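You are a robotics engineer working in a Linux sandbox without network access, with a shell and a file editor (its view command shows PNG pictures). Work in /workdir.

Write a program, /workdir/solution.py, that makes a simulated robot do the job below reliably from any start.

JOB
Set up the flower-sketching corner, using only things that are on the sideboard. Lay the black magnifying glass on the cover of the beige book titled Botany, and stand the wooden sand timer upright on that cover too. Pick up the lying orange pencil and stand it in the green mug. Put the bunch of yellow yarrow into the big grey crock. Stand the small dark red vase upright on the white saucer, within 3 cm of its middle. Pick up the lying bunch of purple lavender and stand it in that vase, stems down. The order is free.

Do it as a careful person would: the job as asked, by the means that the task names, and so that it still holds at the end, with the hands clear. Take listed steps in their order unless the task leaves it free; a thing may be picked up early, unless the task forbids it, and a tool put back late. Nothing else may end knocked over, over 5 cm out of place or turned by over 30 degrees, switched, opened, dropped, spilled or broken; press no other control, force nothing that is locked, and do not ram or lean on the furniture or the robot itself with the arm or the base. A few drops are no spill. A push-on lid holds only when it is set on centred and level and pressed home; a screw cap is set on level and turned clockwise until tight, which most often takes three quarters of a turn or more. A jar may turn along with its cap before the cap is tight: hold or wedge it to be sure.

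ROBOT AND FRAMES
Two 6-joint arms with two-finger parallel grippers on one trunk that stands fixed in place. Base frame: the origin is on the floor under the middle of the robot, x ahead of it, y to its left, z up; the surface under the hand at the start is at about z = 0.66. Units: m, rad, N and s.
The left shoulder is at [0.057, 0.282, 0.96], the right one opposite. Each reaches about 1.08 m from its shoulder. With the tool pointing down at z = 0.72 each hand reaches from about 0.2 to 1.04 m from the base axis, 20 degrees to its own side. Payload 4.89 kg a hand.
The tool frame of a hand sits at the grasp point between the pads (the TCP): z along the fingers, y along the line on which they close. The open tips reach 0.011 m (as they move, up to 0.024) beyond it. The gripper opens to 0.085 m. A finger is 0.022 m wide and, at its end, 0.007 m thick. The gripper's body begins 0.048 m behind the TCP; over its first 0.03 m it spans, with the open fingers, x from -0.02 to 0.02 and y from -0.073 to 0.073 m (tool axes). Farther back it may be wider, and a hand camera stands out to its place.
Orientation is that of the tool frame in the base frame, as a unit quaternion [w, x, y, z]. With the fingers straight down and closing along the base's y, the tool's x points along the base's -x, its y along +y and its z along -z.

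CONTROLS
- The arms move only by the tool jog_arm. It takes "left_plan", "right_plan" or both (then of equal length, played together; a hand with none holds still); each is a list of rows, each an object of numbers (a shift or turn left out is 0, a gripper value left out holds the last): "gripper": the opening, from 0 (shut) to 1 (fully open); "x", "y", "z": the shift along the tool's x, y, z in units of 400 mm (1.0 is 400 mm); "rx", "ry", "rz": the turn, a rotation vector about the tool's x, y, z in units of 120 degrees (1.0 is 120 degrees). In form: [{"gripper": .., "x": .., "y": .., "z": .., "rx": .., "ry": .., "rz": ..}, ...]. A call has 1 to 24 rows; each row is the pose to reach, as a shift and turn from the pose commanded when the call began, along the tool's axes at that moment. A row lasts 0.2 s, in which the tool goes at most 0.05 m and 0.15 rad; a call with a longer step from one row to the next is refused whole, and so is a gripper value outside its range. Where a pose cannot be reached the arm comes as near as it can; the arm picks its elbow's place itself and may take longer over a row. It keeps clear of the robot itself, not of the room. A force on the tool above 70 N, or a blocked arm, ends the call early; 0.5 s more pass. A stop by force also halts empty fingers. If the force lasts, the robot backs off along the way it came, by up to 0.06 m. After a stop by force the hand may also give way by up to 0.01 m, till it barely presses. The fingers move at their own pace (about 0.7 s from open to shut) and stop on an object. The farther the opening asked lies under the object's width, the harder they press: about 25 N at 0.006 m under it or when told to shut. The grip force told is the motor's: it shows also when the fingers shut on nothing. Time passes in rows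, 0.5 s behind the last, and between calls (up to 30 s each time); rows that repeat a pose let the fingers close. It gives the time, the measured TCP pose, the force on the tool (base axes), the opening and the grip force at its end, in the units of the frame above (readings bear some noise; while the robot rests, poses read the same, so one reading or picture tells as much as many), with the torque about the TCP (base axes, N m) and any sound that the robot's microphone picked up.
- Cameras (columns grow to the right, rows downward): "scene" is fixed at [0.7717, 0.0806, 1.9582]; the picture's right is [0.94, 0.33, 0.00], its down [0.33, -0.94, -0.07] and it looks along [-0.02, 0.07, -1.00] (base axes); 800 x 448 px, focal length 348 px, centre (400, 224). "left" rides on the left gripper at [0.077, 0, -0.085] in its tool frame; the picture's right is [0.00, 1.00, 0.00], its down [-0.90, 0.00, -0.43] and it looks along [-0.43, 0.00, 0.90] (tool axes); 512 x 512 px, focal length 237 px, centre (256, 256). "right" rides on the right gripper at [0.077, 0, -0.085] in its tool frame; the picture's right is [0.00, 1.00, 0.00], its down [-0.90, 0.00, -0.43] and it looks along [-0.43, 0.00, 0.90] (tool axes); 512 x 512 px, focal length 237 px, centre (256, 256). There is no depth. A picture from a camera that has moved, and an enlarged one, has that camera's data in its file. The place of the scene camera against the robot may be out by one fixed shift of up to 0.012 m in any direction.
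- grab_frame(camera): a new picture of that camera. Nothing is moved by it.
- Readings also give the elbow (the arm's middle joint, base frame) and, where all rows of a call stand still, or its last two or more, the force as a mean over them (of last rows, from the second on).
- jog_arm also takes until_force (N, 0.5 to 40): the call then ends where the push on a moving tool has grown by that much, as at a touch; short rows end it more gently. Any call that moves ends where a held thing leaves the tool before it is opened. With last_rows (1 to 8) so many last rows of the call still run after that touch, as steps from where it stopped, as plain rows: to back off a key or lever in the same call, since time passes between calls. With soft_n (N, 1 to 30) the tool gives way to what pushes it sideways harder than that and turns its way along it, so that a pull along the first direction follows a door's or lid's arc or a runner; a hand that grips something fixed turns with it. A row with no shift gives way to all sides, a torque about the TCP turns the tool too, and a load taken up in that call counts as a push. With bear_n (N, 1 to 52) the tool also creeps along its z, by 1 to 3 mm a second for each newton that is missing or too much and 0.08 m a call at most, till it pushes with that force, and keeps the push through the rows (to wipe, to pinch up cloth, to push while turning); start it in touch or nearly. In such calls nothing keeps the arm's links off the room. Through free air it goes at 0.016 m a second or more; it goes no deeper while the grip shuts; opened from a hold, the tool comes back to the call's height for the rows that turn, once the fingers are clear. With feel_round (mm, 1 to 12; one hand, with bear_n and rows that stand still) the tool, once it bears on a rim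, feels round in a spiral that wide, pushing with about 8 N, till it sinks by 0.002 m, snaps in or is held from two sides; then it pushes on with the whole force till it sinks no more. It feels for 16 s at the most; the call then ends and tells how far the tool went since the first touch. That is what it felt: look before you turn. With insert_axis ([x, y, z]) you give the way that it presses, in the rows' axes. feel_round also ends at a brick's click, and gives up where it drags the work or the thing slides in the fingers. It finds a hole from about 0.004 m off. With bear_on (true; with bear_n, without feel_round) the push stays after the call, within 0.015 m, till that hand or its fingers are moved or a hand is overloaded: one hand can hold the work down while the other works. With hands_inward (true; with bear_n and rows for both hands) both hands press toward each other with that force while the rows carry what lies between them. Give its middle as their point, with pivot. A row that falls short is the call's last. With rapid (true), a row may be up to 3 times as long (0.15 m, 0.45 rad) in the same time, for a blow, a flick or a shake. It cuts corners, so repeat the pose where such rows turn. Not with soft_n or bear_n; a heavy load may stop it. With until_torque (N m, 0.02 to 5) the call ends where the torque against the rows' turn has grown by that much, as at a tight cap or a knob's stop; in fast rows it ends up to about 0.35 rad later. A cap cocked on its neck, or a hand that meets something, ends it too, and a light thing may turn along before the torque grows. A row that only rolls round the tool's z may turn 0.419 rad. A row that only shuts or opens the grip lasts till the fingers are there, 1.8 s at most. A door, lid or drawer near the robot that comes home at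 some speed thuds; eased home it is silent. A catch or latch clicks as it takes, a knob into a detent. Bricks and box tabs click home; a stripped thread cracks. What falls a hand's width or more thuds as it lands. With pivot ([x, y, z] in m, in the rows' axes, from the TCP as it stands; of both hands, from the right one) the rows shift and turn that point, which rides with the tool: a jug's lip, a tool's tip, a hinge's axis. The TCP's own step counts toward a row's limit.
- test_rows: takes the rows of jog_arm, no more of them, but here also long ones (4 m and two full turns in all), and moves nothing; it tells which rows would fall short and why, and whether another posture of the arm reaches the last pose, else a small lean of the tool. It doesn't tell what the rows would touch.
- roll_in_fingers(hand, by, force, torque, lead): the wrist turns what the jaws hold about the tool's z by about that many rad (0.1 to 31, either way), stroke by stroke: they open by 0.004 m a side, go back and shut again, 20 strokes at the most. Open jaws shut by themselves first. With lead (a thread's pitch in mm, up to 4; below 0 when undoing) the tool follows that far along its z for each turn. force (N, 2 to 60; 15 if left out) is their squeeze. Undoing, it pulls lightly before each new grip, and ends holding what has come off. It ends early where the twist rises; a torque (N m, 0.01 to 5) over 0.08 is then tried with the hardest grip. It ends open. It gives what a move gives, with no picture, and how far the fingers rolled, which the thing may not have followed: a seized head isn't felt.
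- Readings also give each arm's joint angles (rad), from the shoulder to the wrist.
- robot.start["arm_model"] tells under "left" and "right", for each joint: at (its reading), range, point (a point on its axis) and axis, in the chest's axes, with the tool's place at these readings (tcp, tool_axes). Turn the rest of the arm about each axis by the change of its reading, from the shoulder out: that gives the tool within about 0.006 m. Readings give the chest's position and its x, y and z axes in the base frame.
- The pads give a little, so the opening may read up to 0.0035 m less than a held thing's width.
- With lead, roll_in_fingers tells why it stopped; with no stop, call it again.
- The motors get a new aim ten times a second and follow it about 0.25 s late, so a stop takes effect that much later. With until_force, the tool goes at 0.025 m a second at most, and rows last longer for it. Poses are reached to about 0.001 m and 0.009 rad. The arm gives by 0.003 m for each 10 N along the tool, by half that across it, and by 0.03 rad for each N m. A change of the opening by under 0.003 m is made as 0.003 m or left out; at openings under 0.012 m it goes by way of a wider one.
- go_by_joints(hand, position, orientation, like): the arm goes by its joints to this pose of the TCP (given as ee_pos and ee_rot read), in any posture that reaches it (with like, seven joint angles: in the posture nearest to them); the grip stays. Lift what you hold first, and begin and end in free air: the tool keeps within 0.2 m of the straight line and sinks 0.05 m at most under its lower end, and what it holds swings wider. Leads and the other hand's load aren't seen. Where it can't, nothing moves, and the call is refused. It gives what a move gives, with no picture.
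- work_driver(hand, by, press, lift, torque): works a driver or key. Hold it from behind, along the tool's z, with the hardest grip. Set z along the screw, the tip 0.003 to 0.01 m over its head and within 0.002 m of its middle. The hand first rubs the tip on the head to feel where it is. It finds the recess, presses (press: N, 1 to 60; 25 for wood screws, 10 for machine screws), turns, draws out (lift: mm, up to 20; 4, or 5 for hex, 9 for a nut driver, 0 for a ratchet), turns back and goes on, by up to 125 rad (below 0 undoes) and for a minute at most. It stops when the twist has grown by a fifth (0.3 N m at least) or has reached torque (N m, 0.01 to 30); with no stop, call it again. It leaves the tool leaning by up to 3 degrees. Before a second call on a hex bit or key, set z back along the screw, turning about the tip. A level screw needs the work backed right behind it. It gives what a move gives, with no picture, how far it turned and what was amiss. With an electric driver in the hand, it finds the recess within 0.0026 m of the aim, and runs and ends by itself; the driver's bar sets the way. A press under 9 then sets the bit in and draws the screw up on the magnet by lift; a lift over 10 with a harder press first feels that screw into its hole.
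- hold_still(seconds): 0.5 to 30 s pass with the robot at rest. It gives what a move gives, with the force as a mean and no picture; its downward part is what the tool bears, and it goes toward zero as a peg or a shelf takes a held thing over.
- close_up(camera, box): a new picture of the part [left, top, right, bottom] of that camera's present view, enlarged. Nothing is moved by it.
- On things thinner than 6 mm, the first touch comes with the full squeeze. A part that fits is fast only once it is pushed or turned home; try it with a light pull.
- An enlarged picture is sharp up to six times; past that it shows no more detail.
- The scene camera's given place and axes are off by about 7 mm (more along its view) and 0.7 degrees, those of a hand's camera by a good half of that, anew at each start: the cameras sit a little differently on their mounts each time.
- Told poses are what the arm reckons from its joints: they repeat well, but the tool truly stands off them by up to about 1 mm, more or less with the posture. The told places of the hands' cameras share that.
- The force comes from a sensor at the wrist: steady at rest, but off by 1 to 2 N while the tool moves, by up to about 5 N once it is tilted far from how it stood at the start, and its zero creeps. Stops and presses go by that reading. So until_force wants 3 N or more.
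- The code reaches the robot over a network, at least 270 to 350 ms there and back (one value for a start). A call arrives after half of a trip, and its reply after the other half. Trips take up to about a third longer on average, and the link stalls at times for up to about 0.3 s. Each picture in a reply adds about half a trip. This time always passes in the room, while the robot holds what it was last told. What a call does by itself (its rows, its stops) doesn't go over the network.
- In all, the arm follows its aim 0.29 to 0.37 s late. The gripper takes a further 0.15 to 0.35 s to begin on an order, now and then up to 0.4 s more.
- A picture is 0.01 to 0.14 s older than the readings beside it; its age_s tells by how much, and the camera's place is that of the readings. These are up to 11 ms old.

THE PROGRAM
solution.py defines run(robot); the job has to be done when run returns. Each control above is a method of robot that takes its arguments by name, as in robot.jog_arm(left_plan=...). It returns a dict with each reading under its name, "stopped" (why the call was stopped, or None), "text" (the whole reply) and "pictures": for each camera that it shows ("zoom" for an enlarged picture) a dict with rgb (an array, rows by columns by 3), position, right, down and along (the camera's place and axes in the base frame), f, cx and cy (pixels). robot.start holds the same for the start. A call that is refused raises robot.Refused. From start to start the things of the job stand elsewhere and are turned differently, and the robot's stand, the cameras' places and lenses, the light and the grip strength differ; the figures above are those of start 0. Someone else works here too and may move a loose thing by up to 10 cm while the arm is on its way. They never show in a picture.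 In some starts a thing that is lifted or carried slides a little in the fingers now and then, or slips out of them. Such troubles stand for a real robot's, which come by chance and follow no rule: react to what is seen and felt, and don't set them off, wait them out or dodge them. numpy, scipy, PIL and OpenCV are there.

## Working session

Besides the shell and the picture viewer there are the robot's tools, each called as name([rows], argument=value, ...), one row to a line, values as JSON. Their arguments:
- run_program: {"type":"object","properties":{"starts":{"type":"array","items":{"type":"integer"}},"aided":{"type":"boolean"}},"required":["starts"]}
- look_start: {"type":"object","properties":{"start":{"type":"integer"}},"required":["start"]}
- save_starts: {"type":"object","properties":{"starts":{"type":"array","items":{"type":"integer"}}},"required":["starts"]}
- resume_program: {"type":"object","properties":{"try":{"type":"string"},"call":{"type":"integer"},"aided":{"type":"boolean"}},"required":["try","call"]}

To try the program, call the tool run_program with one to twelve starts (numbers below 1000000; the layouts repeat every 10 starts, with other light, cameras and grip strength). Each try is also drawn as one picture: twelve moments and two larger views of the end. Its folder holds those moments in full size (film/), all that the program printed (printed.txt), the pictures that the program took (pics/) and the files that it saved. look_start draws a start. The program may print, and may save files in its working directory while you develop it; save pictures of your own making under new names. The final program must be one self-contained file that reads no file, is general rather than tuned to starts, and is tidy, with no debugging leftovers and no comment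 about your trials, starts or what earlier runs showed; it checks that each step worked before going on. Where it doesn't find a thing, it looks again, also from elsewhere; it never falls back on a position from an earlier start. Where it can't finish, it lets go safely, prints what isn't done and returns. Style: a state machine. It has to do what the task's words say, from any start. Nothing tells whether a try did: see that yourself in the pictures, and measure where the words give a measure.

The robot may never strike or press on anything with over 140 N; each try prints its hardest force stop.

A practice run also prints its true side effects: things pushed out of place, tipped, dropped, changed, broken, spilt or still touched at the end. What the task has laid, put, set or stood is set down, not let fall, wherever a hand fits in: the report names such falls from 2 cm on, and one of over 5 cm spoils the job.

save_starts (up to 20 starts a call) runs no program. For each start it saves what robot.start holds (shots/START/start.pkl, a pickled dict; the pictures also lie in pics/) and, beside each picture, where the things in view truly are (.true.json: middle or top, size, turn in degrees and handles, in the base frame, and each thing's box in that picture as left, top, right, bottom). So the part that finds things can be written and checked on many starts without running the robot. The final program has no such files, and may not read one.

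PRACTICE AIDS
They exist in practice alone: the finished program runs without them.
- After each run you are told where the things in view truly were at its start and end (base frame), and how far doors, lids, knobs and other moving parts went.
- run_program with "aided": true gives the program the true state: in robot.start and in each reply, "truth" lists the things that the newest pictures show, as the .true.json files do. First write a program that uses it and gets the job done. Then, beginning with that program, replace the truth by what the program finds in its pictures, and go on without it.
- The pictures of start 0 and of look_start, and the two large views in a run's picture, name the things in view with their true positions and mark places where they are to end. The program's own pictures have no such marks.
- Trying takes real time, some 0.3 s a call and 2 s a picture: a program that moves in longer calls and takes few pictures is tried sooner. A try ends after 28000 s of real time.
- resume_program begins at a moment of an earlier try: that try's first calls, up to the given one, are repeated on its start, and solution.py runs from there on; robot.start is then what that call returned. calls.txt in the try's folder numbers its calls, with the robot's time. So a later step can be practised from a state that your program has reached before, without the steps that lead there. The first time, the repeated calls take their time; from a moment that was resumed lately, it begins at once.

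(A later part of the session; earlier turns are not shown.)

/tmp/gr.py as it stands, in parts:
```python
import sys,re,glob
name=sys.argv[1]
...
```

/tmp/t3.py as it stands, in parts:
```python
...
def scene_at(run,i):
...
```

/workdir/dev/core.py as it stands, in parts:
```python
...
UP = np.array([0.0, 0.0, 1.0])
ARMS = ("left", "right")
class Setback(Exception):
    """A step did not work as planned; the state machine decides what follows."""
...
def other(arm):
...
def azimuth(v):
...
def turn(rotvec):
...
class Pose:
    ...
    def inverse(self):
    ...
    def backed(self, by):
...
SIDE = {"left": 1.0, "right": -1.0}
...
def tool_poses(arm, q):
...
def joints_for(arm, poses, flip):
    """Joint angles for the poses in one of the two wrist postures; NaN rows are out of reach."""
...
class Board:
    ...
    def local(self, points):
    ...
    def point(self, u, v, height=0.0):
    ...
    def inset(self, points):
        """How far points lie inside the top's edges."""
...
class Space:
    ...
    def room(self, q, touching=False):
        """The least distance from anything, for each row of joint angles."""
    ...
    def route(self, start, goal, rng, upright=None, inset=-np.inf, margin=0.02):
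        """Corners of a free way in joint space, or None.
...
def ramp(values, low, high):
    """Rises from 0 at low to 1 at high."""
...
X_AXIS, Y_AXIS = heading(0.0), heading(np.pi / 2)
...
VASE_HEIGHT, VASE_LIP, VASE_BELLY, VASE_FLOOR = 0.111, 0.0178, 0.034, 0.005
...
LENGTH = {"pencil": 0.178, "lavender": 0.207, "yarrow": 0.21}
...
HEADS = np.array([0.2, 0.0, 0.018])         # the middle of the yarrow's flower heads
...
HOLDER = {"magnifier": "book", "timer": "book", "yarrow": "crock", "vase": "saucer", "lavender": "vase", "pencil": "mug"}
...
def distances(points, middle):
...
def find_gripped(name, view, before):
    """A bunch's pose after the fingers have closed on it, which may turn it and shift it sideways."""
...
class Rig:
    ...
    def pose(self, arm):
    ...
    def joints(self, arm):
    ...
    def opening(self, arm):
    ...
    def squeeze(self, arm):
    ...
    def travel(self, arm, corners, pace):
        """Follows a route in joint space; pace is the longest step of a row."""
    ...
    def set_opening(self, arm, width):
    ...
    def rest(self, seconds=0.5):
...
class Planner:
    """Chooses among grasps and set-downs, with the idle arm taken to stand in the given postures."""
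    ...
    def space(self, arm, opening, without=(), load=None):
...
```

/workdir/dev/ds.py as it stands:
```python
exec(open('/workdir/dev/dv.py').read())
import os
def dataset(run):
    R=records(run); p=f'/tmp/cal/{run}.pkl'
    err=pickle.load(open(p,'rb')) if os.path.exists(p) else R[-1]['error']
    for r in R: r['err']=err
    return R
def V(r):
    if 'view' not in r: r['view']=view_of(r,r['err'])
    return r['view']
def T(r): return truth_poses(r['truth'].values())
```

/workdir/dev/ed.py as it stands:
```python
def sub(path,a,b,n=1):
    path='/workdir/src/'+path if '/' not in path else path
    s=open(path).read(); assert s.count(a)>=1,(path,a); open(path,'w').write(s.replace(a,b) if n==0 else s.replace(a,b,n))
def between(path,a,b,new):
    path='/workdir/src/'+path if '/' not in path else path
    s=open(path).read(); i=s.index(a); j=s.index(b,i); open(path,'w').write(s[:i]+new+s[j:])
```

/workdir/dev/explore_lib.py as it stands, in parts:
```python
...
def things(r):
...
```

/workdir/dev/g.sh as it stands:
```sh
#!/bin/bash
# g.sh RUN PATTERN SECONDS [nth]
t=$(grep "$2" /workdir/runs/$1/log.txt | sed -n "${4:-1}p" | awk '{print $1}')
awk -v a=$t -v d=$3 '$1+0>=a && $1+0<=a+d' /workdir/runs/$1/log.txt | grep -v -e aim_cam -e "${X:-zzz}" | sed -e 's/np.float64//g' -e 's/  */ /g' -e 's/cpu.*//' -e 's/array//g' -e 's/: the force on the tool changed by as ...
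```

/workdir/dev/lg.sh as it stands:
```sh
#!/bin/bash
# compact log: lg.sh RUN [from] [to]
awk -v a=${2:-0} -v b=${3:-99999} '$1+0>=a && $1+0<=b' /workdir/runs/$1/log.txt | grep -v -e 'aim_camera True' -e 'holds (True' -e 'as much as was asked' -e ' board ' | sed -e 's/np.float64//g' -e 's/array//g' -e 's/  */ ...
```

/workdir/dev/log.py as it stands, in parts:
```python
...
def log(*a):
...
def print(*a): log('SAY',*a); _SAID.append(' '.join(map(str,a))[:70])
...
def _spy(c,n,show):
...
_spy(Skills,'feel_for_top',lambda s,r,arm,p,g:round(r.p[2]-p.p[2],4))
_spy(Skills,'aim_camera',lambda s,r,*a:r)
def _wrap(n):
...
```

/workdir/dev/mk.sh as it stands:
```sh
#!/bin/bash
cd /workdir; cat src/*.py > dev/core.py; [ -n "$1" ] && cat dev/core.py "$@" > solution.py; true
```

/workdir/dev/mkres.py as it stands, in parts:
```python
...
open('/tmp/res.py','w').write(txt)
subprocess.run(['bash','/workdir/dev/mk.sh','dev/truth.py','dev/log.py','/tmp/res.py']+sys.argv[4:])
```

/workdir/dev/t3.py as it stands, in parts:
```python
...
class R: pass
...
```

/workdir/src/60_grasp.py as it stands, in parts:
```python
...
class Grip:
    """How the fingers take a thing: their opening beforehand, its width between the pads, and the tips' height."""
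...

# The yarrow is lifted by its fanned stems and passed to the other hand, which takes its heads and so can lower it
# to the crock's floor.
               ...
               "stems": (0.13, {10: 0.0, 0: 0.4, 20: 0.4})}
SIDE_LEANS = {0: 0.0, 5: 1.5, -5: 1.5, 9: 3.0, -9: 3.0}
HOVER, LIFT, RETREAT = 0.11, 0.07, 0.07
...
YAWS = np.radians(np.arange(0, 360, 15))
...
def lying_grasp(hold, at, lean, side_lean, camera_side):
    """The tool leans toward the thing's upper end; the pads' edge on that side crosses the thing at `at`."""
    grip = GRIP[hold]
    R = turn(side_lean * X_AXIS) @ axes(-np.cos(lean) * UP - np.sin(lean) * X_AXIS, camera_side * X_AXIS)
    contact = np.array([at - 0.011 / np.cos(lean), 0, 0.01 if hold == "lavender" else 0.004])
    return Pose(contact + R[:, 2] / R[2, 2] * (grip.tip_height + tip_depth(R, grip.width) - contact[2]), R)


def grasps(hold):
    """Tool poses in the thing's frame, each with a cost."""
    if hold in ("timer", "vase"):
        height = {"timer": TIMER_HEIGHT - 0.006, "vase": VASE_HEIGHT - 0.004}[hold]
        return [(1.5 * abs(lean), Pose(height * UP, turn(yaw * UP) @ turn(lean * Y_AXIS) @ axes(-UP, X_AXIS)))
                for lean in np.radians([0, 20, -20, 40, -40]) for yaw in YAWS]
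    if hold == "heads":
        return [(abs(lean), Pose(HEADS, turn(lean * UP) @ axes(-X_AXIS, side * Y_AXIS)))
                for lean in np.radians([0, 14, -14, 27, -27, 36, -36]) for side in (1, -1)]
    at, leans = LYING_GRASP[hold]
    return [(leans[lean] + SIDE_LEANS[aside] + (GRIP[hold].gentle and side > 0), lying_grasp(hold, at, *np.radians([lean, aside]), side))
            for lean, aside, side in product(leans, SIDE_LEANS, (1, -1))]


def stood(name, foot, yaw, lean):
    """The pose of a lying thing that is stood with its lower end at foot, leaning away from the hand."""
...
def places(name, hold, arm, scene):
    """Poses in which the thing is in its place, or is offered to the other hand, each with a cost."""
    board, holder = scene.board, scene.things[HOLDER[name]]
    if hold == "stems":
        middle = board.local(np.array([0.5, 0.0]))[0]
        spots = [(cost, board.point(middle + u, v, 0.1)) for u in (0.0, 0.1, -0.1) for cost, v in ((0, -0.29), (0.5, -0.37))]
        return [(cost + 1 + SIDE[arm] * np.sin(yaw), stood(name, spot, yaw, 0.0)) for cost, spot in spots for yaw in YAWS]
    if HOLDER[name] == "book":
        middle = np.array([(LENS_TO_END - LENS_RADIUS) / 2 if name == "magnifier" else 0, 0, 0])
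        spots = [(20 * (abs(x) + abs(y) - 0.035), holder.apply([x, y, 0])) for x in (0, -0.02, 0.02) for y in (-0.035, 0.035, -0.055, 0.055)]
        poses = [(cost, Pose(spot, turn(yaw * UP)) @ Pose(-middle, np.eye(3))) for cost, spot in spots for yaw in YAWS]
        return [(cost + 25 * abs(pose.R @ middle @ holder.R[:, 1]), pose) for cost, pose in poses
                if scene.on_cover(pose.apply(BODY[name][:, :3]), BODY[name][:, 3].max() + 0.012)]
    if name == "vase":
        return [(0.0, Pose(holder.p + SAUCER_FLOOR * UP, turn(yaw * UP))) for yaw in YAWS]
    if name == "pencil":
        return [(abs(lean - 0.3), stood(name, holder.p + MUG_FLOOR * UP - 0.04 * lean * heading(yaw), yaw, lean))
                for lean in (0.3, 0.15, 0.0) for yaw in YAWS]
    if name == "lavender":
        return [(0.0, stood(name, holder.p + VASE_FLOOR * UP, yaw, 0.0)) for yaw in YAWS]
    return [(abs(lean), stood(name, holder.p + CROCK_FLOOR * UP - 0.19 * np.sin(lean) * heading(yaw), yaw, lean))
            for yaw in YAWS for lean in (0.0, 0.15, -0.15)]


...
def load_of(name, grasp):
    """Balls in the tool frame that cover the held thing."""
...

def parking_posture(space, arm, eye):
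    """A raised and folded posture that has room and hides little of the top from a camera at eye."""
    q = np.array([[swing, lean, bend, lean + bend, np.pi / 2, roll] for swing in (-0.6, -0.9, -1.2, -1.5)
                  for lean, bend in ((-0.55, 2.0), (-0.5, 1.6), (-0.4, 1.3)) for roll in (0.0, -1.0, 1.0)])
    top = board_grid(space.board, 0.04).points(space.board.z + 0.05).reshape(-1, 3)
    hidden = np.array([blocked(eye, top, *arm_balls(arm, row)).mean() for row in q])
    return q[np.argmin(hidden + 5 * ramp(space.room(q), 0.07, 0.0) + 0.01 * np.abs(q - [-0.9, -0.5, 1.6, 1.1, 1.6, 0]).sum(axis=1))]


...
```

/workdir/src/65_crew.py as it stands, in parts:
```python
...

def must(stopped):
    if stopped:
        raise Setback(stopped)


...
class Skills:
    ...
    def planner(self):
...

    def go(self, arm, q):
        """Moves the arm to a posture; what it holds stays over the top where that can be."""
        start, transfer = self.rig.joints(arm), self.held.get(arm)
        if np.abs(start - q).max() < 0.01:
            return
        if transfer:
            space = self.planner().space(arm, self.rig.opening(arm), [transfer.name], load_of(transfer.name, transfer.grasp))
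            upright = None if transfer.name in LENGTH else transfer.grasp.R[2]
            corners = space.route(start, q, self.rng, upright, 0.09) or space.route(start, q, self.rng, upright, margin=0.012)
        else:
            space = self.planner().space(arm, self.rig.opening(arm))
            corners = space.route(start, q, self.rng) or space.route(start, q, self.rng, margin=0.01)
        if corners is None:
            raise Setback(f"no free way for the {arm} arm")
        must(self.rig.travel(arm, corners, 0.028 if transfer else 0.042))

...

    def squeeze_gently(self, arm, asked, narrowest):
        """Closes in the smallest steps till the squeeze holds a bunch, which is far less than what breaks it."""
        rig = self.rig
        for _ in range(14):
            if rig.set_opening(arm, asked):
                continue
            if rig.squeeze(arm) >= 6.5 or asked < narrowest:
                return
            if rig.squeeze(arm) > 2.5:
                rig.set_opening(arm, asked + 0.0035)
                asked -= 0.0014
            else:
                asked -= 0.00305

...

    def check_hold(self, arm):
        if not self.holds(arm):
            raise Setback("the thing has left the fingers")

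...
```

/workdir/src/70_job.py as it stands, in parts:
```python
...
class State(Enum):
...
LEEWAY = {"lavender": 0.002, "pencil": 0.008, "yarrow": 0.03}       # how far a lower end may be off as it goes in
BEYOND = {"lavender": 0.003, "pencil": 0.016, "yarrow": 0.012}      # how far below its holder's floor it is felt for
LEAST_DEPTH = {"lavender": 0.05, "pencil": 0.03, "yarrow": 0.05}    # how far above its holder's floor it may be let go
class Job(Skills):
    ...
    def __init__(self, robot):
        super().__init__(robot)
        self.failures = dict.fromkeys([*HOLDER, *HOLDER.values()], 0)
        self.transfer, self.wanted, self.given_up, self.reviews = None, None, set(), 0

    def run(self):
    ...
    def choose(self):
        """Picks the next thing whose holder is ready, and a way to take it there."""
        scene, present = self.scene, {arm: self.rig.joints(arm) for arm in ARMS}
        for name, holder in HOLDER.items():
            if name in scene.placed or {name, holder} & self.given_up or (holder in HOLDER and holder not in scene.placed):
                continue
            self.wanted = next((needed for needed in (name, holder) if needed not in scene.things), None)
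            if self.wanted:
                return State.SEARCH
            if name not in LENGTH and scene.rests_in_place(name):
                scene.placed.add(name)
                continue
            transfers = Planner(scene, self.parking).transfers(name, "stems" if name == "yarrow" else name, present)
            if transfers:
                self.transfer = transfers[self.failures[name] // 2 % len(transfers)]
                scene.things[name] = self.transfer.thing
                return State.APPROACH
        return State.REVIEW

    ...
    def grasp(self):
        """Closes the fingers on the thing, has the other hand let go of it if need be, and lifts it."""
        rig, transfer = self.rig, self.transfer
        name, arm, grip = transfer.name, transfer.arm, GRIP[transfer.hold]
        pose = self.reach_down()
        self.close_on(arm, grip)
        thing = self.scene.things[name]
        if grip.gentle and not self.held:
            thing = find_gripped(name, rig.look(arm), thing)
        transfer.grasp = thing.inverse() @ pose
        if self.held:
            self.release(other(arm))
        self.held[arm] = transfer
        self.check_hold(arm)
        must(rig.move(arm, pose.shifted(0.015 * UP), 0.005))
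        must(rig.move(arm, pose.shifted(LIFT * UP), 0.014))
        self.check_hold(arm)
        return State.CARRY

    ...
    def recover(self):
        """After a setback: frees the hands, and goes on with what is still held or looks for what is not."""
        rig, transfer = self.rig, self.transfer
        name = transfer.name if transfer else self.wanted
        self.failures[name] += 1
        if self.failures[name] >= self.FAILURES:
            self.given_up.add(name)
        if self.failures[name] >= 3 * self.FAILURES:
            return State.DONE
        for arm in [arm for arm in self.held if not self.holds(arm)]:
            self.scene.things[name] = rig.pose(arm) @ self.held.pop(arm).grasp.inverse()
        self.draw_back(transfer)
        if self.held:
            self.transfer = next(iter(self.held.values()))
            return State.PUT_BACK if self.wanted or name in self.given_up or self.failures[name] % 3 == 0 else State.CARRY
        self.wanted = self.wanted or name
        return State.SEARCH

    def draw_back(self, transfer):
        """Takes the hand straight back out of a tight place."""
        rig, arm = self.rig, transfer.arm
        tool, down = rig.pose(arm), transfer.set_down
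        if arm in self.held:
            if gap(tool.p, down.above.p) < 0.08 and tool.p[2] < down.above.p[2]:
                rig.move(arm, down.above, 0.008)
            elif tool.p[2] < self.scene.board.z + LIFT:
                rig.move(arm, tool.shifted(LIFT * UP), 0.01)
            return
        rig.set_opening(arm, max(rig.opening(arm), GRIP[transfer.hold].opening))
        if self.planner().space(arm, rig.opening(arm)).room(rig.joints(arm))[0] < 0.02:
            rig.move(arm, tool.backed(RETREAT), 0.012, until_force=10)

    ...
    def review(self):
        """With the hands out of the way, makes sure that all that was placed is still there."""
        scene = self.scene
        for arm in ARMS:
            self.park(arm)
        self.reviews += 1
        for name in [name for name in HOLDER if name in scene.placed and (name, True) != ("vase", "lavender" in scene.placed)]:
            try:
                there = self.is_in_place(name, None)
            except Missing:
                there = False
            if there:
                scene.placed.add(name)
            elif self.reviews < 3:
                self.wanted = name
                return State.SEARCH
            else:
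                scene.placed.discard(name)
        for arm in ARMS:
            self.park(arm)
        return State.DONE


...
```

```bash
cd /workdir; grep -e RESULT runs/051_start40/log.txt | cut -c15-250
```

```text
seen-true [71.8242 -0.6899  0.    ]
err 0.00045780498671788017
at 0.066 lean 0 side 0 dy 1.3 yaw -1.6 dz 0.8: 12.5/9.0 12.5/9.1 12.5/9.9 False False tilt 1 z 0.717
at 0.070 lean 20 side 0 dy -1.8 yaw -0.9 dz 1.0: 13.3/11.7 13.3/11.2 13.3/11.6 False False tilt 1 z 0.717
at 0.069 lean 0 side 0 dy -0.3 yaw 0.7 dz 0.3: 12.8/12.8 12.5/12.6 12.5/13.1 False False tilt 1 z 0.717
at 0.069 lean 20 side -5 dy 0.7 yaw -0.4 dz -0.4: 12.8/10.6 12.8/11.0 12.8/11.0 False False tilt 1 z 0.718
at 0.066 lean 10 side 5 dy 1.6 yaw 1.1 dz -0.0: 11.9/11.4 11.9/12.0 7.2/0.1 False False tilt 1 z 0.678
at 0.072 lean 0 side 0 dy 0.8 yaw -1.6 dz -0.7: 12.8/10.6 12.8/10.4 12.8/11.1 False False tilt 1 z 0.717
at 0.065 lean 10 side -5 dy 0.7 yaw 1.4 dz 0.9: 12.5/11.0 12.5/11.4 12.5/10.4 False False tilt 1 z 0.718
at 0.067 lean 10 side 5 dy 0.4 yaw 1.4 dz 0.3: 12.5/9.6 12.5/9.8 11.9/9.0 False False tilt 4 z 0.716
at 0.072 lean 10 side 5 dy 1.3 yaw -0.0 dz 1.1: 12.8/11.2 12.8/11.6 12.8/12.3 False False tilt 1 z 0.718
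at 0.066 lean 20 side 5 dy -1.1 yaw -1.6 dz -0.9: 12.5/11.7 12.5/11.4 11.9/11.1 False False tilt 2 z 0.718
at 0.070 lean 10 side 0 dy 1.6 yaw 1.3 dz 0.2: 12.8/13.3 12.5/12.5 12.5/12.7 False False tilt 1 z 0.718
at 0.073 lean 20 side 5 dy 1.1 yaw -0.4 dz -0.4: 12.8/10.4 12.8/10.4 12.8/12.4 False False tilt 8 z 0.713
```

```bash
cd /workdir; python3 /tmp/gr.py yarrow 028 029 | sed -E 's/ h([0-9.]+\/[0-9]+)/ h\1/g' | cut -c1-260
```

```text
20 L10 |G 52>55.1/12 h55.1/12 h55.1/11 |G 36>38.0/4 35>37.1/9 h36.0/5 h36.0/6 h35.7/5
23 L10 |G 52>54.0/4 56>55.2/3 51>53.7/7 h53.7/7 ! ! |R h44.1/0 L10 |G 52>56.4/10 h56.4/10 |G ! 36>37.2/2 33>36.0/9 h35.1/7 h34.8/6 h35.1/6 h34.8/6 h34.8/5
26 L10 |G 52>53.5/5 51>53.1/6 54>54.1/17 ! 49>53.5/7 49>52.5/8 h52.5/8 h52.1/7 h52.1/8 |G 36>38.0/3 35>37.6/6 33>37.0/8 h36.0/6
28 L10 |G 52>54.1/5 51>53.1/7 h53.1/7 h52.8/5 |G 36>38.1/4 35>36.8/7 h36.5/5 h36.0/3
31 L10 |G 52>55.1/8 h55.1/8 ! ! |R h46.0/0 L10 |G 49>49.0/3 48>48.6/2 44>47.1/6 h47.1/6 h46.7/5 h46.4/4 |G 36>38.4/4 35>37.6/6 38>37.6/6 33>36.5/8 h36.1/8
32 L10 |G 52>53.6/2 49>52.0/8 h52.0/8 h51.2/6 h51.2/5 |G 33>36.0/8 h35.2/7 h35.2/6 h35.2/8 h34.8/6 30>33.6/12 h33.6/12 h33.6/11 h32.8/10
34 L10 |G ! 52>52.9/2 52>52.9/2 49>51.1/8 h51.1/8 h50.7/6 |G 36>38.1/6 35>37.4/7 h36.3/6 h36.3/5
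35 L10 |G 52>53.1/3 51>52.8/4 54>54.5/1 49>51.9/8 h51.9/8 h51.6/8 ! ! |R h42.9/0 L10 |G ! 52>59.2/2 52>53.9/4 51>53.1/6 54>54.5/1 49>52.5/9 h52.5/9 h51.9/9 h51.9/8 |G 36>38.0/3 35>37.1/7 h36.5/4 h36.5/5 h36.5/4
37 L10 |G ! 52>52.0/2 52>52.0/1 49>50.8/4 48>49.7/9 h49.7/9 h49.7/8 |G 36>37.6/4 35>36.8/8 h36.4/5 h36.0/6 h36.0/5
39 L10 |G 52>54.1/4 51>53.3/8 h53.3/8 h52.5/5 |G 36>38.0/3 35>36.9/6 33>35.9/8 h35.9/8 h35.9/7
28 L10 |G 52>55.2/8 h55.2/8 h55.2/7 ! ! |R h46.1/0 L10 |G 52>53.1/2 49>51.5/7 h51.5/7 h51.2/5 |G 36>37.6/4 35>37.1/6 38>37.1/5 33>36.0/7 h36.0/7 h36.0/8
38 L10 |G 52>54.5/4 56>54.7/2 51>53.1/9 h53.1/9 h52.9/7 |G 36>38.0/4 35>37.5/7 h36.8/5 h36.8/4
40 L10 |G |R L10 |G 52>54.8/10 h54.8/10 h55.1/7 ! ! |R h45.5/0 L20 |G 52>56.8/15 h56.8/15 h56.3/14 ! ! |R h46.1/0 L20 |G 52>56.0/12 h56.0/12 h56.0/11 ! ! |R h45.5/0 L22 |G 52>52.8/1 49>51.3/4 48>50.5/9 h50.5/9 h49.9/8 ! ! |R h40.3/0
41 L10 |G 52>53.6/5 51>52.9/9 h52.9/9 h52.4/6 |G 36>38.1/4 35>36.7/7 h36.4/6 h36.4/5
42 L10 |G 52>52.7/1 49>51.7/6 48>50.4/9 h50.4/9 h50.0/8 ! ! |R h40.3/0 L10 |G 52>54.4/4 56>55.2/2 51>53.1/7 h53.1/7 h52.7/6 ! ! |R h44.1/0
43 L10 |G 52>53.9/7 h53.9/7 h53.9/4 |G 36>37.5/4 35>36.9/5 33>36.0/9 h35.7/7 h35.7/8 h35.7/7
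44 L10 |G ! 52>52.2/1 49>51.1/6 48>50.3/9 h50.3/9 h50.0/7 |G 36>38.1/5 35>37.7/7 ! h28.9/0 |R h22.9/0
45 L10 |G 52>55.1/9 h55.1/9 h54.9/6 h54.9/7 |G 36>38.0/5 35>37.2/6 33>36.4/9 h35.9/7 h35.9/8
46 L10 |G 52>54.0/5 51>52.7/5 54>54.7/2 49>52.0/8 h52.0/8 |G 36>38.0/5 35>37.6/10 h36.4/6
47 L10 |G 52>55.2/7 h55.2/7 h54.9/6 |G 36>38.1/4 35>37.5/6 38>37.5/5 33>36.3/7 h36.0/6 h35.7/5
48 L10 |G 52>53.6/3 48>50.0/9 h50.0/9 h49.6/6 |G 36>38.0/5 35>36.8/7 h36.0/6 h36.0/5 h36.0/6
49 L10 |G 52>52.8/2 46>48.6/6 49>50.5/2 44>47.9/10 h47.9/10 h47.5/9 |G 36>38.0/5 35>37.2/8 h36.5/5 h36.5/4
```

```bash
cd /workdir; python3 - <<'EOF'
exec(open('dev/ed.py').read())
between('60_grasp.py','# The yarrow is lifted by its fanned','SIDE_LEANS =','''# The yarrow is lifted by its stems and passed to the other hand, which takes its heads and so can lower it to the
# crock's floor. The lavender is held just above the part that goes into the vase.
GRIP = {"magnifier": Grip(0.035, 0.007, 0.0008), "timer": Grip(0.06, 0.0335), "vase": Grip(0.062, 0.0355),
        "pencil": Grip(0.026, 0.008, -0.0004), "lavender": Grip(0.044, 0.02, 0.0008, gentle=True),
        "stems": Grip(0.034, 0.0125, 0.0008, gentle=True), "heads": Grip(0.08, 0.0358, gentle=True)}
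# Where along a lying thing the pads go, and the cost of each lean of the tool toward its upper end (degrees).
LYING_GRASP = {"magnifier": (0.05, {0: 0.0, 10: 0.7, -10: 0.7, 20: 1.4, -20: 1.4, 35: 3.0, -35: 3.0}),
               "pencil": (0.125, {0: 0.0, 10: 0.7, 20: 1.4, -10: 2.0}),
               "lavender": (0.137, {10: 0.0, 20: 0.2, 0: 0.2, 30: 0.8, -10: 1.5}),
               "stems": (0.069, {10: 0.0, 0: 0.2, 20: 0.4, -10: 1.0, -20: 2.0})}
''')
sub('60_grasp.py','''0, 0.01 if hold == "lavender" else 0.004])''','''0, 0.01 if grip.gentle else 0.004])''')
sub('60_grasp.py','''Pose(HEADS, turn(lean * UP)''','''Pose(HEADS - 0.006 * X_AXIS, turn(lean * UP)''')
sub('60_grasp.py','''stood(name, holder.p + VASE_FLOOR * UP, yaw, 0.0))''','''stood(name, holder.p + (VASE_FLOOR + 0.004) * UP, yaw, 0.0))''')
sub('70_job.py','BEYOND = {"lavender": 0.003,','BEYOND = {"lavender": 0.006,')
between('65_crew.py','    def squeeze_gently','    def check_hold','''    def squeeze_gently(self, arm, width):
        """Closes on a bunch to a little under its width, in one go: more would break it, and less is not steady."""
        rig = self.rig
        for attempt in range(4):
            if attempt:
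                width = rig.opening(arm) + (rig.squeeze(arm) - 10) / PAD_STIFFNESS
                rig.set_opening(arm, width + 0.006)
            rig.set_opening(arm, width - PINCH)
            rig.rest()
            if 0.0024 < rig.opening(arm) - rig.asked[arm] < 0.005 and rig.squeeze(arm) > 4:
                return

    def close_on(self, arm, grip):
        rig = self.rig
        if grip.gentle:
            self.squeeze_gently(arm, grip.width)
        else:
            rig.set_opening(arm, 0.0)
        if abs(rig.opening(arm) - grip.width) > (0.35 * grip.width if grip.gentle else 0.004) or rig.squeeze(arm) < 3:
            raise Setback("the fingers did not close on the thing as expected")

    def holds(self, arm):
        """Whether the fingers still have the thing; a gentle grip that has gone slack is tightened by the least step."""
        rig, grip = self.rig, GRIP[self.held[arm].hold]
        if grip.gentle and rig.squeeze(arm) < 3:
            rig.rest(1.0)
            if rig.squeeze(arm) < 3:
                rig.set_opening(arm, rig.asked[arm] - 0.00305)
                rig.rest()
        return rig.squeeze(arm) > 1.5 and rig.opening(arm) > 0.5 * grip.width

''')
sub('65_crew.py','''def must(stopped):''','''PINCH = 0.0033              # how far under a bunch's width the fingers are told to close
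PAD_STIFFNESS = 10000.0


def must(stopped):''')
sub('dev/log.py',"_spy(Skills,'aim_camera'","_spy(Skills,'squeeze_gently',lambda s,r,arm,w:f'{s.rig.asked[arm]*1000:.1f}>{s.rig.opening(arm)*1000:.1f}/{s.rig.squeeze(arm):.1f}')\n_fg=find_gripped\ndef find_gripped(n,v,b):\n    P=_fg(n,v,b); d=b.inverse()@P; log('    gripped',(d.p*1000).round(1),round(np.degrees(azimuth(d.R[:,0])),1)); return P\n_spy(Skills,'aim_camera'")
EOF
bash dev/mk.sh; python3 /tmp/t6.py; bash dev/g.sh 029_start49 "no free way" 0 ; grep -n -e SAY -e '^ *[0-9.]* [A-Z_]* .* call' runs/029_start49/log.txt | awk '{$1="";print}' | sed -n 18,75p | tr '\n' ';' | cut -c1-2500
```

```text
20 |mag r1.3/-0/0 r1.7/-0/0 |tim r1.7/-19/5 r1.8/-17/10 |yar l2.1/20/0 l2.2/10/0 |vas l0.6/-0/0 l0.6/-0/0 |lav l3.6/10/0 l3.8/20/0 |pen l3.5/10/0 l3.7/20/0 17.8
31 |mag r1.3/-0/0 r1.6/-0/0 |tim r1.0/-0/0 r1.0/-0/0 |yar l1.8/20/0 l2.0/10/0 |vas r1.6/-19/-5 r1.6/-0/0 |lav r4.4/20/0 l4.4/30/0 |pen r3.1/-0/0 r3.2/-0/0 3.6
32 |mag r1.1/-0/0 r1.7/10/0 |tim r1.4/-0/0 r1.4/-17/10 |yar l1.8/10/0 l2.0/20/0 |vas l0.7/-0/0 l0.7/-0/0 |lav l2.9/20/0 r3.1/20/0 |pen l2.9/-0/0 r3.1/-0/0 15.5
23 |mag r1.1/-0/0 r1.6/-0/0 |tim r0.8/-0/0 r0.8/-0/0 |yar l1.8/20/0 l1.9/10/0 |vas r1.7/-17/10 r1.7/-19/5 |lav r3.7/20/0 r4.0/10/0 |pen l2.8/-0/0 r3.1/-0/0 13.0
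34 |mag r1.1/-0/0 r1.5/-0/0 |tim r2.5/-0/0 r2.5/-38/-10 |yar l1.9/20/0 l2.1/10/0 |vas r0.8/-0/0 r0.8/-0/0 |lav l2.9/20/0 r3.1/20/0 |pen l3.6/10/0 l3.7/20/0 3.9
35 |mag r1.3/-0/0 r1.9/-10/0 |tim r1.4/-0/0 r1.5/-0/0 |yar l1.7/10/0 l2.0/20/0 |vas r0.6/-0/0 r0.6/-0/0 |lav l3.3/10/0 l3.4/20/0 |pen l3.3/-0/0 l3.3/-0/0 8.6
26 |mag r1.3/-0/0 r1.4/-0/0 |tim r1.5/-14/14 r1.5/-17/10 |yar l1.9/20/0 l1.9/10/0 |vas r0.9/-0/0 r1.0/-0/0 |lav r3.3/20/0 l3.5/20/0 |pen l3.6/20/0 l3.7/10/0 4.3
37 |mag r1.1/-0/0 r1.5/-0/0 |tim r1.0/-0/0 r1.0/-0/0 |yar l1.8/20/0 l1.9/10/0 |vas r1.2/-0/0 r1.2/-0/0 |lav r3.6/20/0 r3.9/10/0 |pen l3.2/10/0 l3.5/-0/0 14.0
28 |mag r0.9/-0/0 r1.1/-0/0 |tim r3.9/-19/-5 r4.3/-17/-10 |yar l1.8/10/0 l1.8/20/0 |vas l0.9/-0/0 l0.9/-0/0 |lav r7.3/10/5 r7.3/-0/5 |pen r3.1/-0/0 r3.2/-0/0 2.3
39 |mag r1.4/-0/0 r1.5/-0/0 |tim r0.8/-0/0 r0.8/-0/0 |yar l1.8/20/0 l1.9/10/0 |vas l1.4/-20/-0 r1.4/-0/0 |lav r3.1/20/0 r3.4/10/0 |pen r3.1/-0/0 r3.2/-0/0 3.5
 445.9 end set_down ([0.551, -0.061, 0.78], -140.0, 87) 
 445.9 CHECK lavender call 199
 445.9 area purple right #57 18.5
 445.9 end check ([0.551, -0.061, 0.78], -140.0, 87) 
 445.9 CHOOSE lavender call 200
 445.9 plan pencil right flip 1.0 cost 3.0 lean 0 side -1.0 down [0.389 0.4474 0.7818] 
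 445.9 APPROACH pencil call 200
 445.9 end approach ([0.276, 0.091, 0.664], 45.0, 90) 
 445.9 SAY approach: no free way for the left arm
 445.9 RECOVER pencil call 200

 175.7 GRASP yarrow call 72; 201.6 CARRY yarrow call 86; 207.0 HAND_OVER yarrow call 87; 207.0 APPROACH yarrow call 87; 215.7 GRASP yarrow call 91; 233.6 CARRY yarrow call 100; 255.9 ALIGN yarrow call 106; 269.9 SET_DOWN yarrow call 113; 294.6 CHECK yarrow call 120; 294.6 CHOOSE yarrow call 121; 294.6 APPROACH vase call 121; 313.4 GRASP vase call 130; 315.4 SAY grasp: the vase has been moved; 315.4 RECOVER vase call 132; 317.1 SEARCH vase call 133; 324.6 CHOOSE vase call 139; 324.6 APPROACH vase call 139; 337.6 GRASP vase call 144; 349.4 CARRY vase call 151; 352.7 ALIGN vase call 152; 354.5 SET_DOWN vase call 154; 364.7 CHECK vase call 159; 364.7 CHOOSE vase call 160; 364.7 APPROACH lavender call 160; 373.6 GRASP lavender call 164; 393.3 CARRY lavender call 176; 400.6 ALIGN lavender call 178; 430.0 SET_DOWN lavender call 193; 445.9 CHECK lavender call 199; 445.9 CHOOSE lavender call 200; 445.9 APPROACH pencil call 200; 445.9 SAY approach: no free way for the left arm; 445.9 RECOVER pencil call 200; 452.8 SEARCH pencil call 202; 452.8 SAY search: no free way for the left arm; 452.8 RECOVER pencil call 202; 457.0 SEARCH pencil call 204; 457.0 SAY search: no free way for the left arm; 457.0 RECOVER pencil call 204; 461.0 SEARCH pencil call 206; 462.8 SAY search: the arm fell short; 462.8 RECOVER pencil call 207; 465.2 SEARCH pencil call 209; 485.6 CHOOSE pencil call 218; 485.6 APPROACH pencil call 218; 498.8 GRASP pencil call 222; 514.4 CARRY pencil call 231; 525.5 ALIGN pencil call 234; 539.0 SET_DOWN pencil call 240; 554.2 CHECK pencil call 246; 563.3 CHOOSE pencil call 254; 563.3 REVIEW pencil call 254;
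```

```bash
cd /workdir; cat > /tmp/t8.py <<'EOF'
exec(open('/tmp/t3.py').read().split("if __name__")[0])
sc,park,R=scene_at('029_start49',57); sc.placed={'magnifier','timer','yarrow','vase','lavender'}
now={a:np.delete(R[57]['reading'][a+'_joint angles'],2) for a in ARMS}
for a in ARMS:
    sp=Planner(sc,now).space(a,R[57]['reading'][a+'_opening']); print(a,now[a],tool_poses(a,now[a])[0].p,sp.room(now[a]),sp.room(park[a]),sc.board.local(tool_poses(a,now[a])[0].p),sc.board.ends)
    t0=time.time(); print(sp.route(now[a],park[a],np.random.default_rng(0)),time.time()-t0)
EOF
python3 /tmp/t8.py; sed -n 199,210p runs/029_start49/calls.txt;  bash dev/lg.sh 029_start49 445 466 | grep -v -e ' end ' | cut -c1-200
```

```text
left [1.066 0.499 2.208 3.396 2.426 2.311] [ 0.3669 -0.0349  0.9186] [0.0121] [0.0835] (np.float64(-0.2845387919894447), np.float64(-0.4355487190856643)) (np.float64(-0.8651331091243064), np.float64(0.6104803595797841))
None 0.821213960647583
right [0.845 0.937 1.086 1.058 2.47  2.667] [0.5184 0.0131 0.8725] [0.0121] [0.0957] (np.float64(-0.3580515489685994), np.float64(-0.2946319801335148)) (np.float64(-0.8651331091243064), np.float64(0.6104803595797841))
[array([0.845, 0.937, 1.086, 1.058, 2.47 , 2.667]), array([0.8474, 0.7922, 1.1656, 0.9911, 2.468 , 2.6692]), array([-0.904, -0.503,  1.602,  1.101,  1.566, -0.005])] 0.019405841827392578
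199 445.9 s jog_arm
200 446.3 s grab_frame
201 450.1 s jog_arm
202 452.8 s jog_arm
203 455.8 s jog_arm
204 457.0 s jog_arm
205 459.8 s jog_arm
206 461.0 s jog_arm
207 462.8 s jog_arm
208 464.0 s jog_arm
209 465.2 s jog_arm
210 468.9 s jog_arm
 445.9 CHECK lavender call 199
 445.9 area purple right #57 18.5
 445.9 CHOOSE lavender call 200
 445.9 plan pencil right flip 1.0 cost 3.0 lean 0 side -1.0 down [0.389 0.4474 0.7818] cpu 0.5
 445.9 APPROACH pencil call 200
 445.9 SAY approach: no free way for the left arm
 445.9 RECOVER pencil call 200
 450.1 grip r 63.8: 63.8/0.0
 452.8 SEARCH pencil call 202
 452.8 SAY search: no free way for the left arm
 452.8 RECOVER pencil call 202
 455.8 grip r 63.8: 63.8/0.0
 457.0 SEARCH pencil call 204
 457.0 SAY search: no free way for the left arm
 457.0 RECOVER pencil call 204
 459.8 grip r 63.8: 63.8/0.0
 461.0 SEARCH pencil call 206
 462.8 SAY search: the arm fell short
 462.8 RECOVER pencil call 207
 464.0 grip r 63.8: 63.8/0.0
 465.2 SEARCH pencil call 209
```

```bash
cd /workdir; python3 - <<'EOF'
import re,glob
from collections import Counter
n=Counter()
for d in sorted(glob.glob('runs/0[0-2]*')):
    try: L=open(d+'/log.txt').read().split('\n')
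    except: continue
    st=None
    for l in L:
        m=re.match(r'\s*([\d.]+) ([A-Z_]+) (\w+) call',l)
        if m:
            st=m.groups()
            if st[1]=='CARRY': n[st[2]]+=1
        if 'left the tool' in l and st and st[2] in('pencil','timer','vase','magnifier'): print(d,st,l[:110])
print(n)
EOF
```

```text
runs/028_start37 ('451.1', 'CARRY', 'pencil')  451.1    ODD 201 jog_arm ['heard: thu', 'stopped in row 16 (left hand): the held thing left the tool']
runs/028_start37 ('451.1', 'CARRY', 'pencil')  455.1 SAY carry: stopped in row 16 (left hand): the held thing left the tool; the commanded pose is now the m
Counter({'yarrow': 53, 'lavender': 26, 'magnifier': 25, 'pencil': 25, 'timer': 24, 'vase': 23})
```

```bash
cd /workdir; python3 - <<'EOF'
exec(open('dev/ed.py').read())
between('65_crew.py','    def go(self','    def park','''    def way(self, arm, q):
        """A free route to the posture, or None; what the arm holds stays over the top where that can be."""
        start, transfer = self.rig.joints(arm), self.held.get(arm)
        if not transfer:
            space = self.planner().space(arm, self.rig.opening(arm))
            return space.route(start, q, self.rng) or space.route(start, q, self.rng, margin=0.01)
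        space = self.planner().space(arm, self.rig.opening(arm), [transfer.name], load_of(transfer.name, transfer.grasp))
        upright = None if transfer.name in LENGTH else transfer.grasp.R[2]
        return space.route(start, q, self.rng, upright, 0.09) or space.route(start, q, self.rng, upright, margin=0.012)

    def go(self, arm, q, may_ask=True):
        """Moves the arm to a posture; if it finds no way, an empty other arm makes room for it."""
        if np.abs(self.rig.joints(arm) - q).max() < 0.01:
            return
        corners = self.way(arm, q)
        if corners is None and may_ask and other(arm) not in self.held:
            self.go(other(arm), self.parking[other(arm)], may_ask=False)
            corners = self.way(arm, q)
        if corners is None:
            raise Setback(f"no free way for the {arm} arm")
        must(self.rig.travel(arm, corners, 0.028 if arm in self.held else 0.042))

''')
sub('70_job.py','''        if self.planner().space(arm, rig.opening(arm)).room(rig.joints(arm))[0] < 0.02:
            rig.move''','''        q = joints_for(arm, [tool, tool.backed(RETREAT)], np.sign(rig.joints(arm)[4]))
        room, room_behind = self.planner().space(arm, rig.opening(arm)).room(q)
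        if room < 0.02 and room_behind > room:
            rig.move''')
# the subject of the present steps
sub('70_job.py','''        self.transfer, self.wanted, self.given_up, self.reviews = None, None, set(), 0
''','''        self.name, self.transfer = None, None       # the thing that is being dealt with, and how
        self.wanted = None                          # the thing to search for
        self.given_up, self.reviews = set(), 0
''')
sub('70_job.py','''            self.wanted = next((needed''','''            self.name, self.transfer = name, None
            self.wanted = next((needed''')
sub('70_job.py','''        rig, transfer = self.rig, self.transfer
        name = transfer.name if transfer else self.wanted
''','''        rig, name = self.rig, self.name
''')
sub('70_job.py','''        self.draw_back(transfer)
''','''        if self.transfer:
            self.draw_back(self.transfer)
''')
sub('70_job.py','''                self.wanted = name
                return State.SEARCH''','''                self.name, self.transfer, self.wanted = name, None, name
                return State.SEARCH''')
sub('70_job.py','self.failures = dict.fromkeys([*HOLDER, *HOLDER.values()], 0)','self.failures = dict.fromkeys(HOLDER, 0)')
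between('60_grasp.py','''        middle = board.local(np.array([0.5, 0.0]))[0]''','''    if HOLDER[name] == "book":''','''        middle = board.local(np.array([0.5, 0.0]))[0]
        spots = [board.point(middle + u, v, 0.07) for u in (-0.1, 0.0, 0.1, 0.2) for v in (-0.22, -0.29, -0.36)]
        spots = sorted(((crowding(name, spot, scene), k) for k, spot in enumerate(spots)))[:6] and spots
''')
EOF
grep -n "def places" -A 12 src/60_grasp.py
```

```text
61:def places(name, hold, arm, scene):
62-    """Poses in which the thing is in its place, or is offered to the other hand, each with a cost."""
63-    board, holder = scene.board, scene.things[HOLDER[name]]
64-    if hold == "stems":
65-        middle = board.local(np.array([0.5, 0.0]))[0]
66-        spots = [board.point(middle + u, v, 0.07) for u in (-0.1, 0.0, 0.1, 0.2) for v in (-0.22, -0.29, -0.36)]
67-        spots = sorted(((crowding(name, spot, scene), k) for k, spot in enumerate(spots)))[:6] and spots
68-    if HOLDER[name] == "book":
69-        middle = np.array([(LENS_TO_END - LENS_RADIUS) / 2 if name == "magnifier" else 0, 0, 0])
70-        spots = [(20 * (abs(x) + abs(y) - 0.035), holder.apply([x, y, 0])) for x in (0, -0.02, 0.02) for y in (-0.035, 0.035, -0.055, 0.055)]
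71-        poses = [(cost, Pose(spot, turn(yaw * UP)) @ Pose(-middle, np.eye(3))) for cost, spot in spots for yaw in YAWS]
72-        return [(cost + 25 * abs(pose.R @ middle @ holder.R[:, 1]), pose) for cost, pose in poses
73-                if scene.on_cover(pose.apply(BODY[name][:, :3]), BODY[name][:, 3].max() + 0.012)]
```

```bash
cd /workdir; python3 - <<'EOF'
exec(open('dev/ed.py').read())
between('60_grasp.py','''        spots = [board.point(middle + u, v, 0.07)''','''    if HOLDER[name] == "book":''','''        spots = [board.point(middle + u, v, 0.1) for u in (-0.1, 0.0, 0.1, 0.2) for v in (-0.22, -0.29, -0.36)]
        others = np.array([pose.p for key, pose in scene.things.items() if key not in LENGTH])
        crowding = [ramp(distances(others, spot), 0.25, 0.1).sum() + ramp(board.inset(spot), 0.2, 0.1) for spot in spots]
        return [(cost + 1 + SIDE[arm] * np.sin(yaw), stood(name, spot, yaw, 0.0)) for cost, spot in zip(crowding, spots) for yaw in YAWS]
''')
EOF
bash dev/mk.sh dev/truth.py dev/log.py; python3 /tmp/t6.py | sed -E 's/\|(mag|tim|vas|pen)[^|]*//g'
```

```text
20 |yar l2.3/20/0 l2.5/10/0 |lav l3.6/10/0 l3.8/20/0 
31 |yar r1.9/10/0 r2.2/20/0 |lav r4.4/20/0 l4.4/30/0 
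32 |yar l2.2/20/0 l2.4/10/0 |lav l2.9/20/0 r3.1/20/0 
23 |yar l2.3/20/0 l2.4/10/0 |lav r3.7/20/0 r4.0/10/0 
34 |yar r2.4/10/0 r2.4/20/0 |lav l2.9/20/0 r3.1/20/0 
35 |yar l2.0/20/0 l2.4/10/0 |lav l3.3/10/0 l3.4/20/0 
26 |yar r2.0/10/0 r2.2/20/0 |lav r3.3/20/0 l3.5/20/0 
37 |yar l2.4/10/0 l2.6/20/0 |lav r3.6/20/0 r3.9/10/0 
28 |yar r1.9/10/0 l2.2/20/0 |lav r7.3/10/5 r7.3/-0/5 
39 |yar r1.9/10/0 r2.2/20/0 |lav r3.1/20/0 r3.4/10/0 
```

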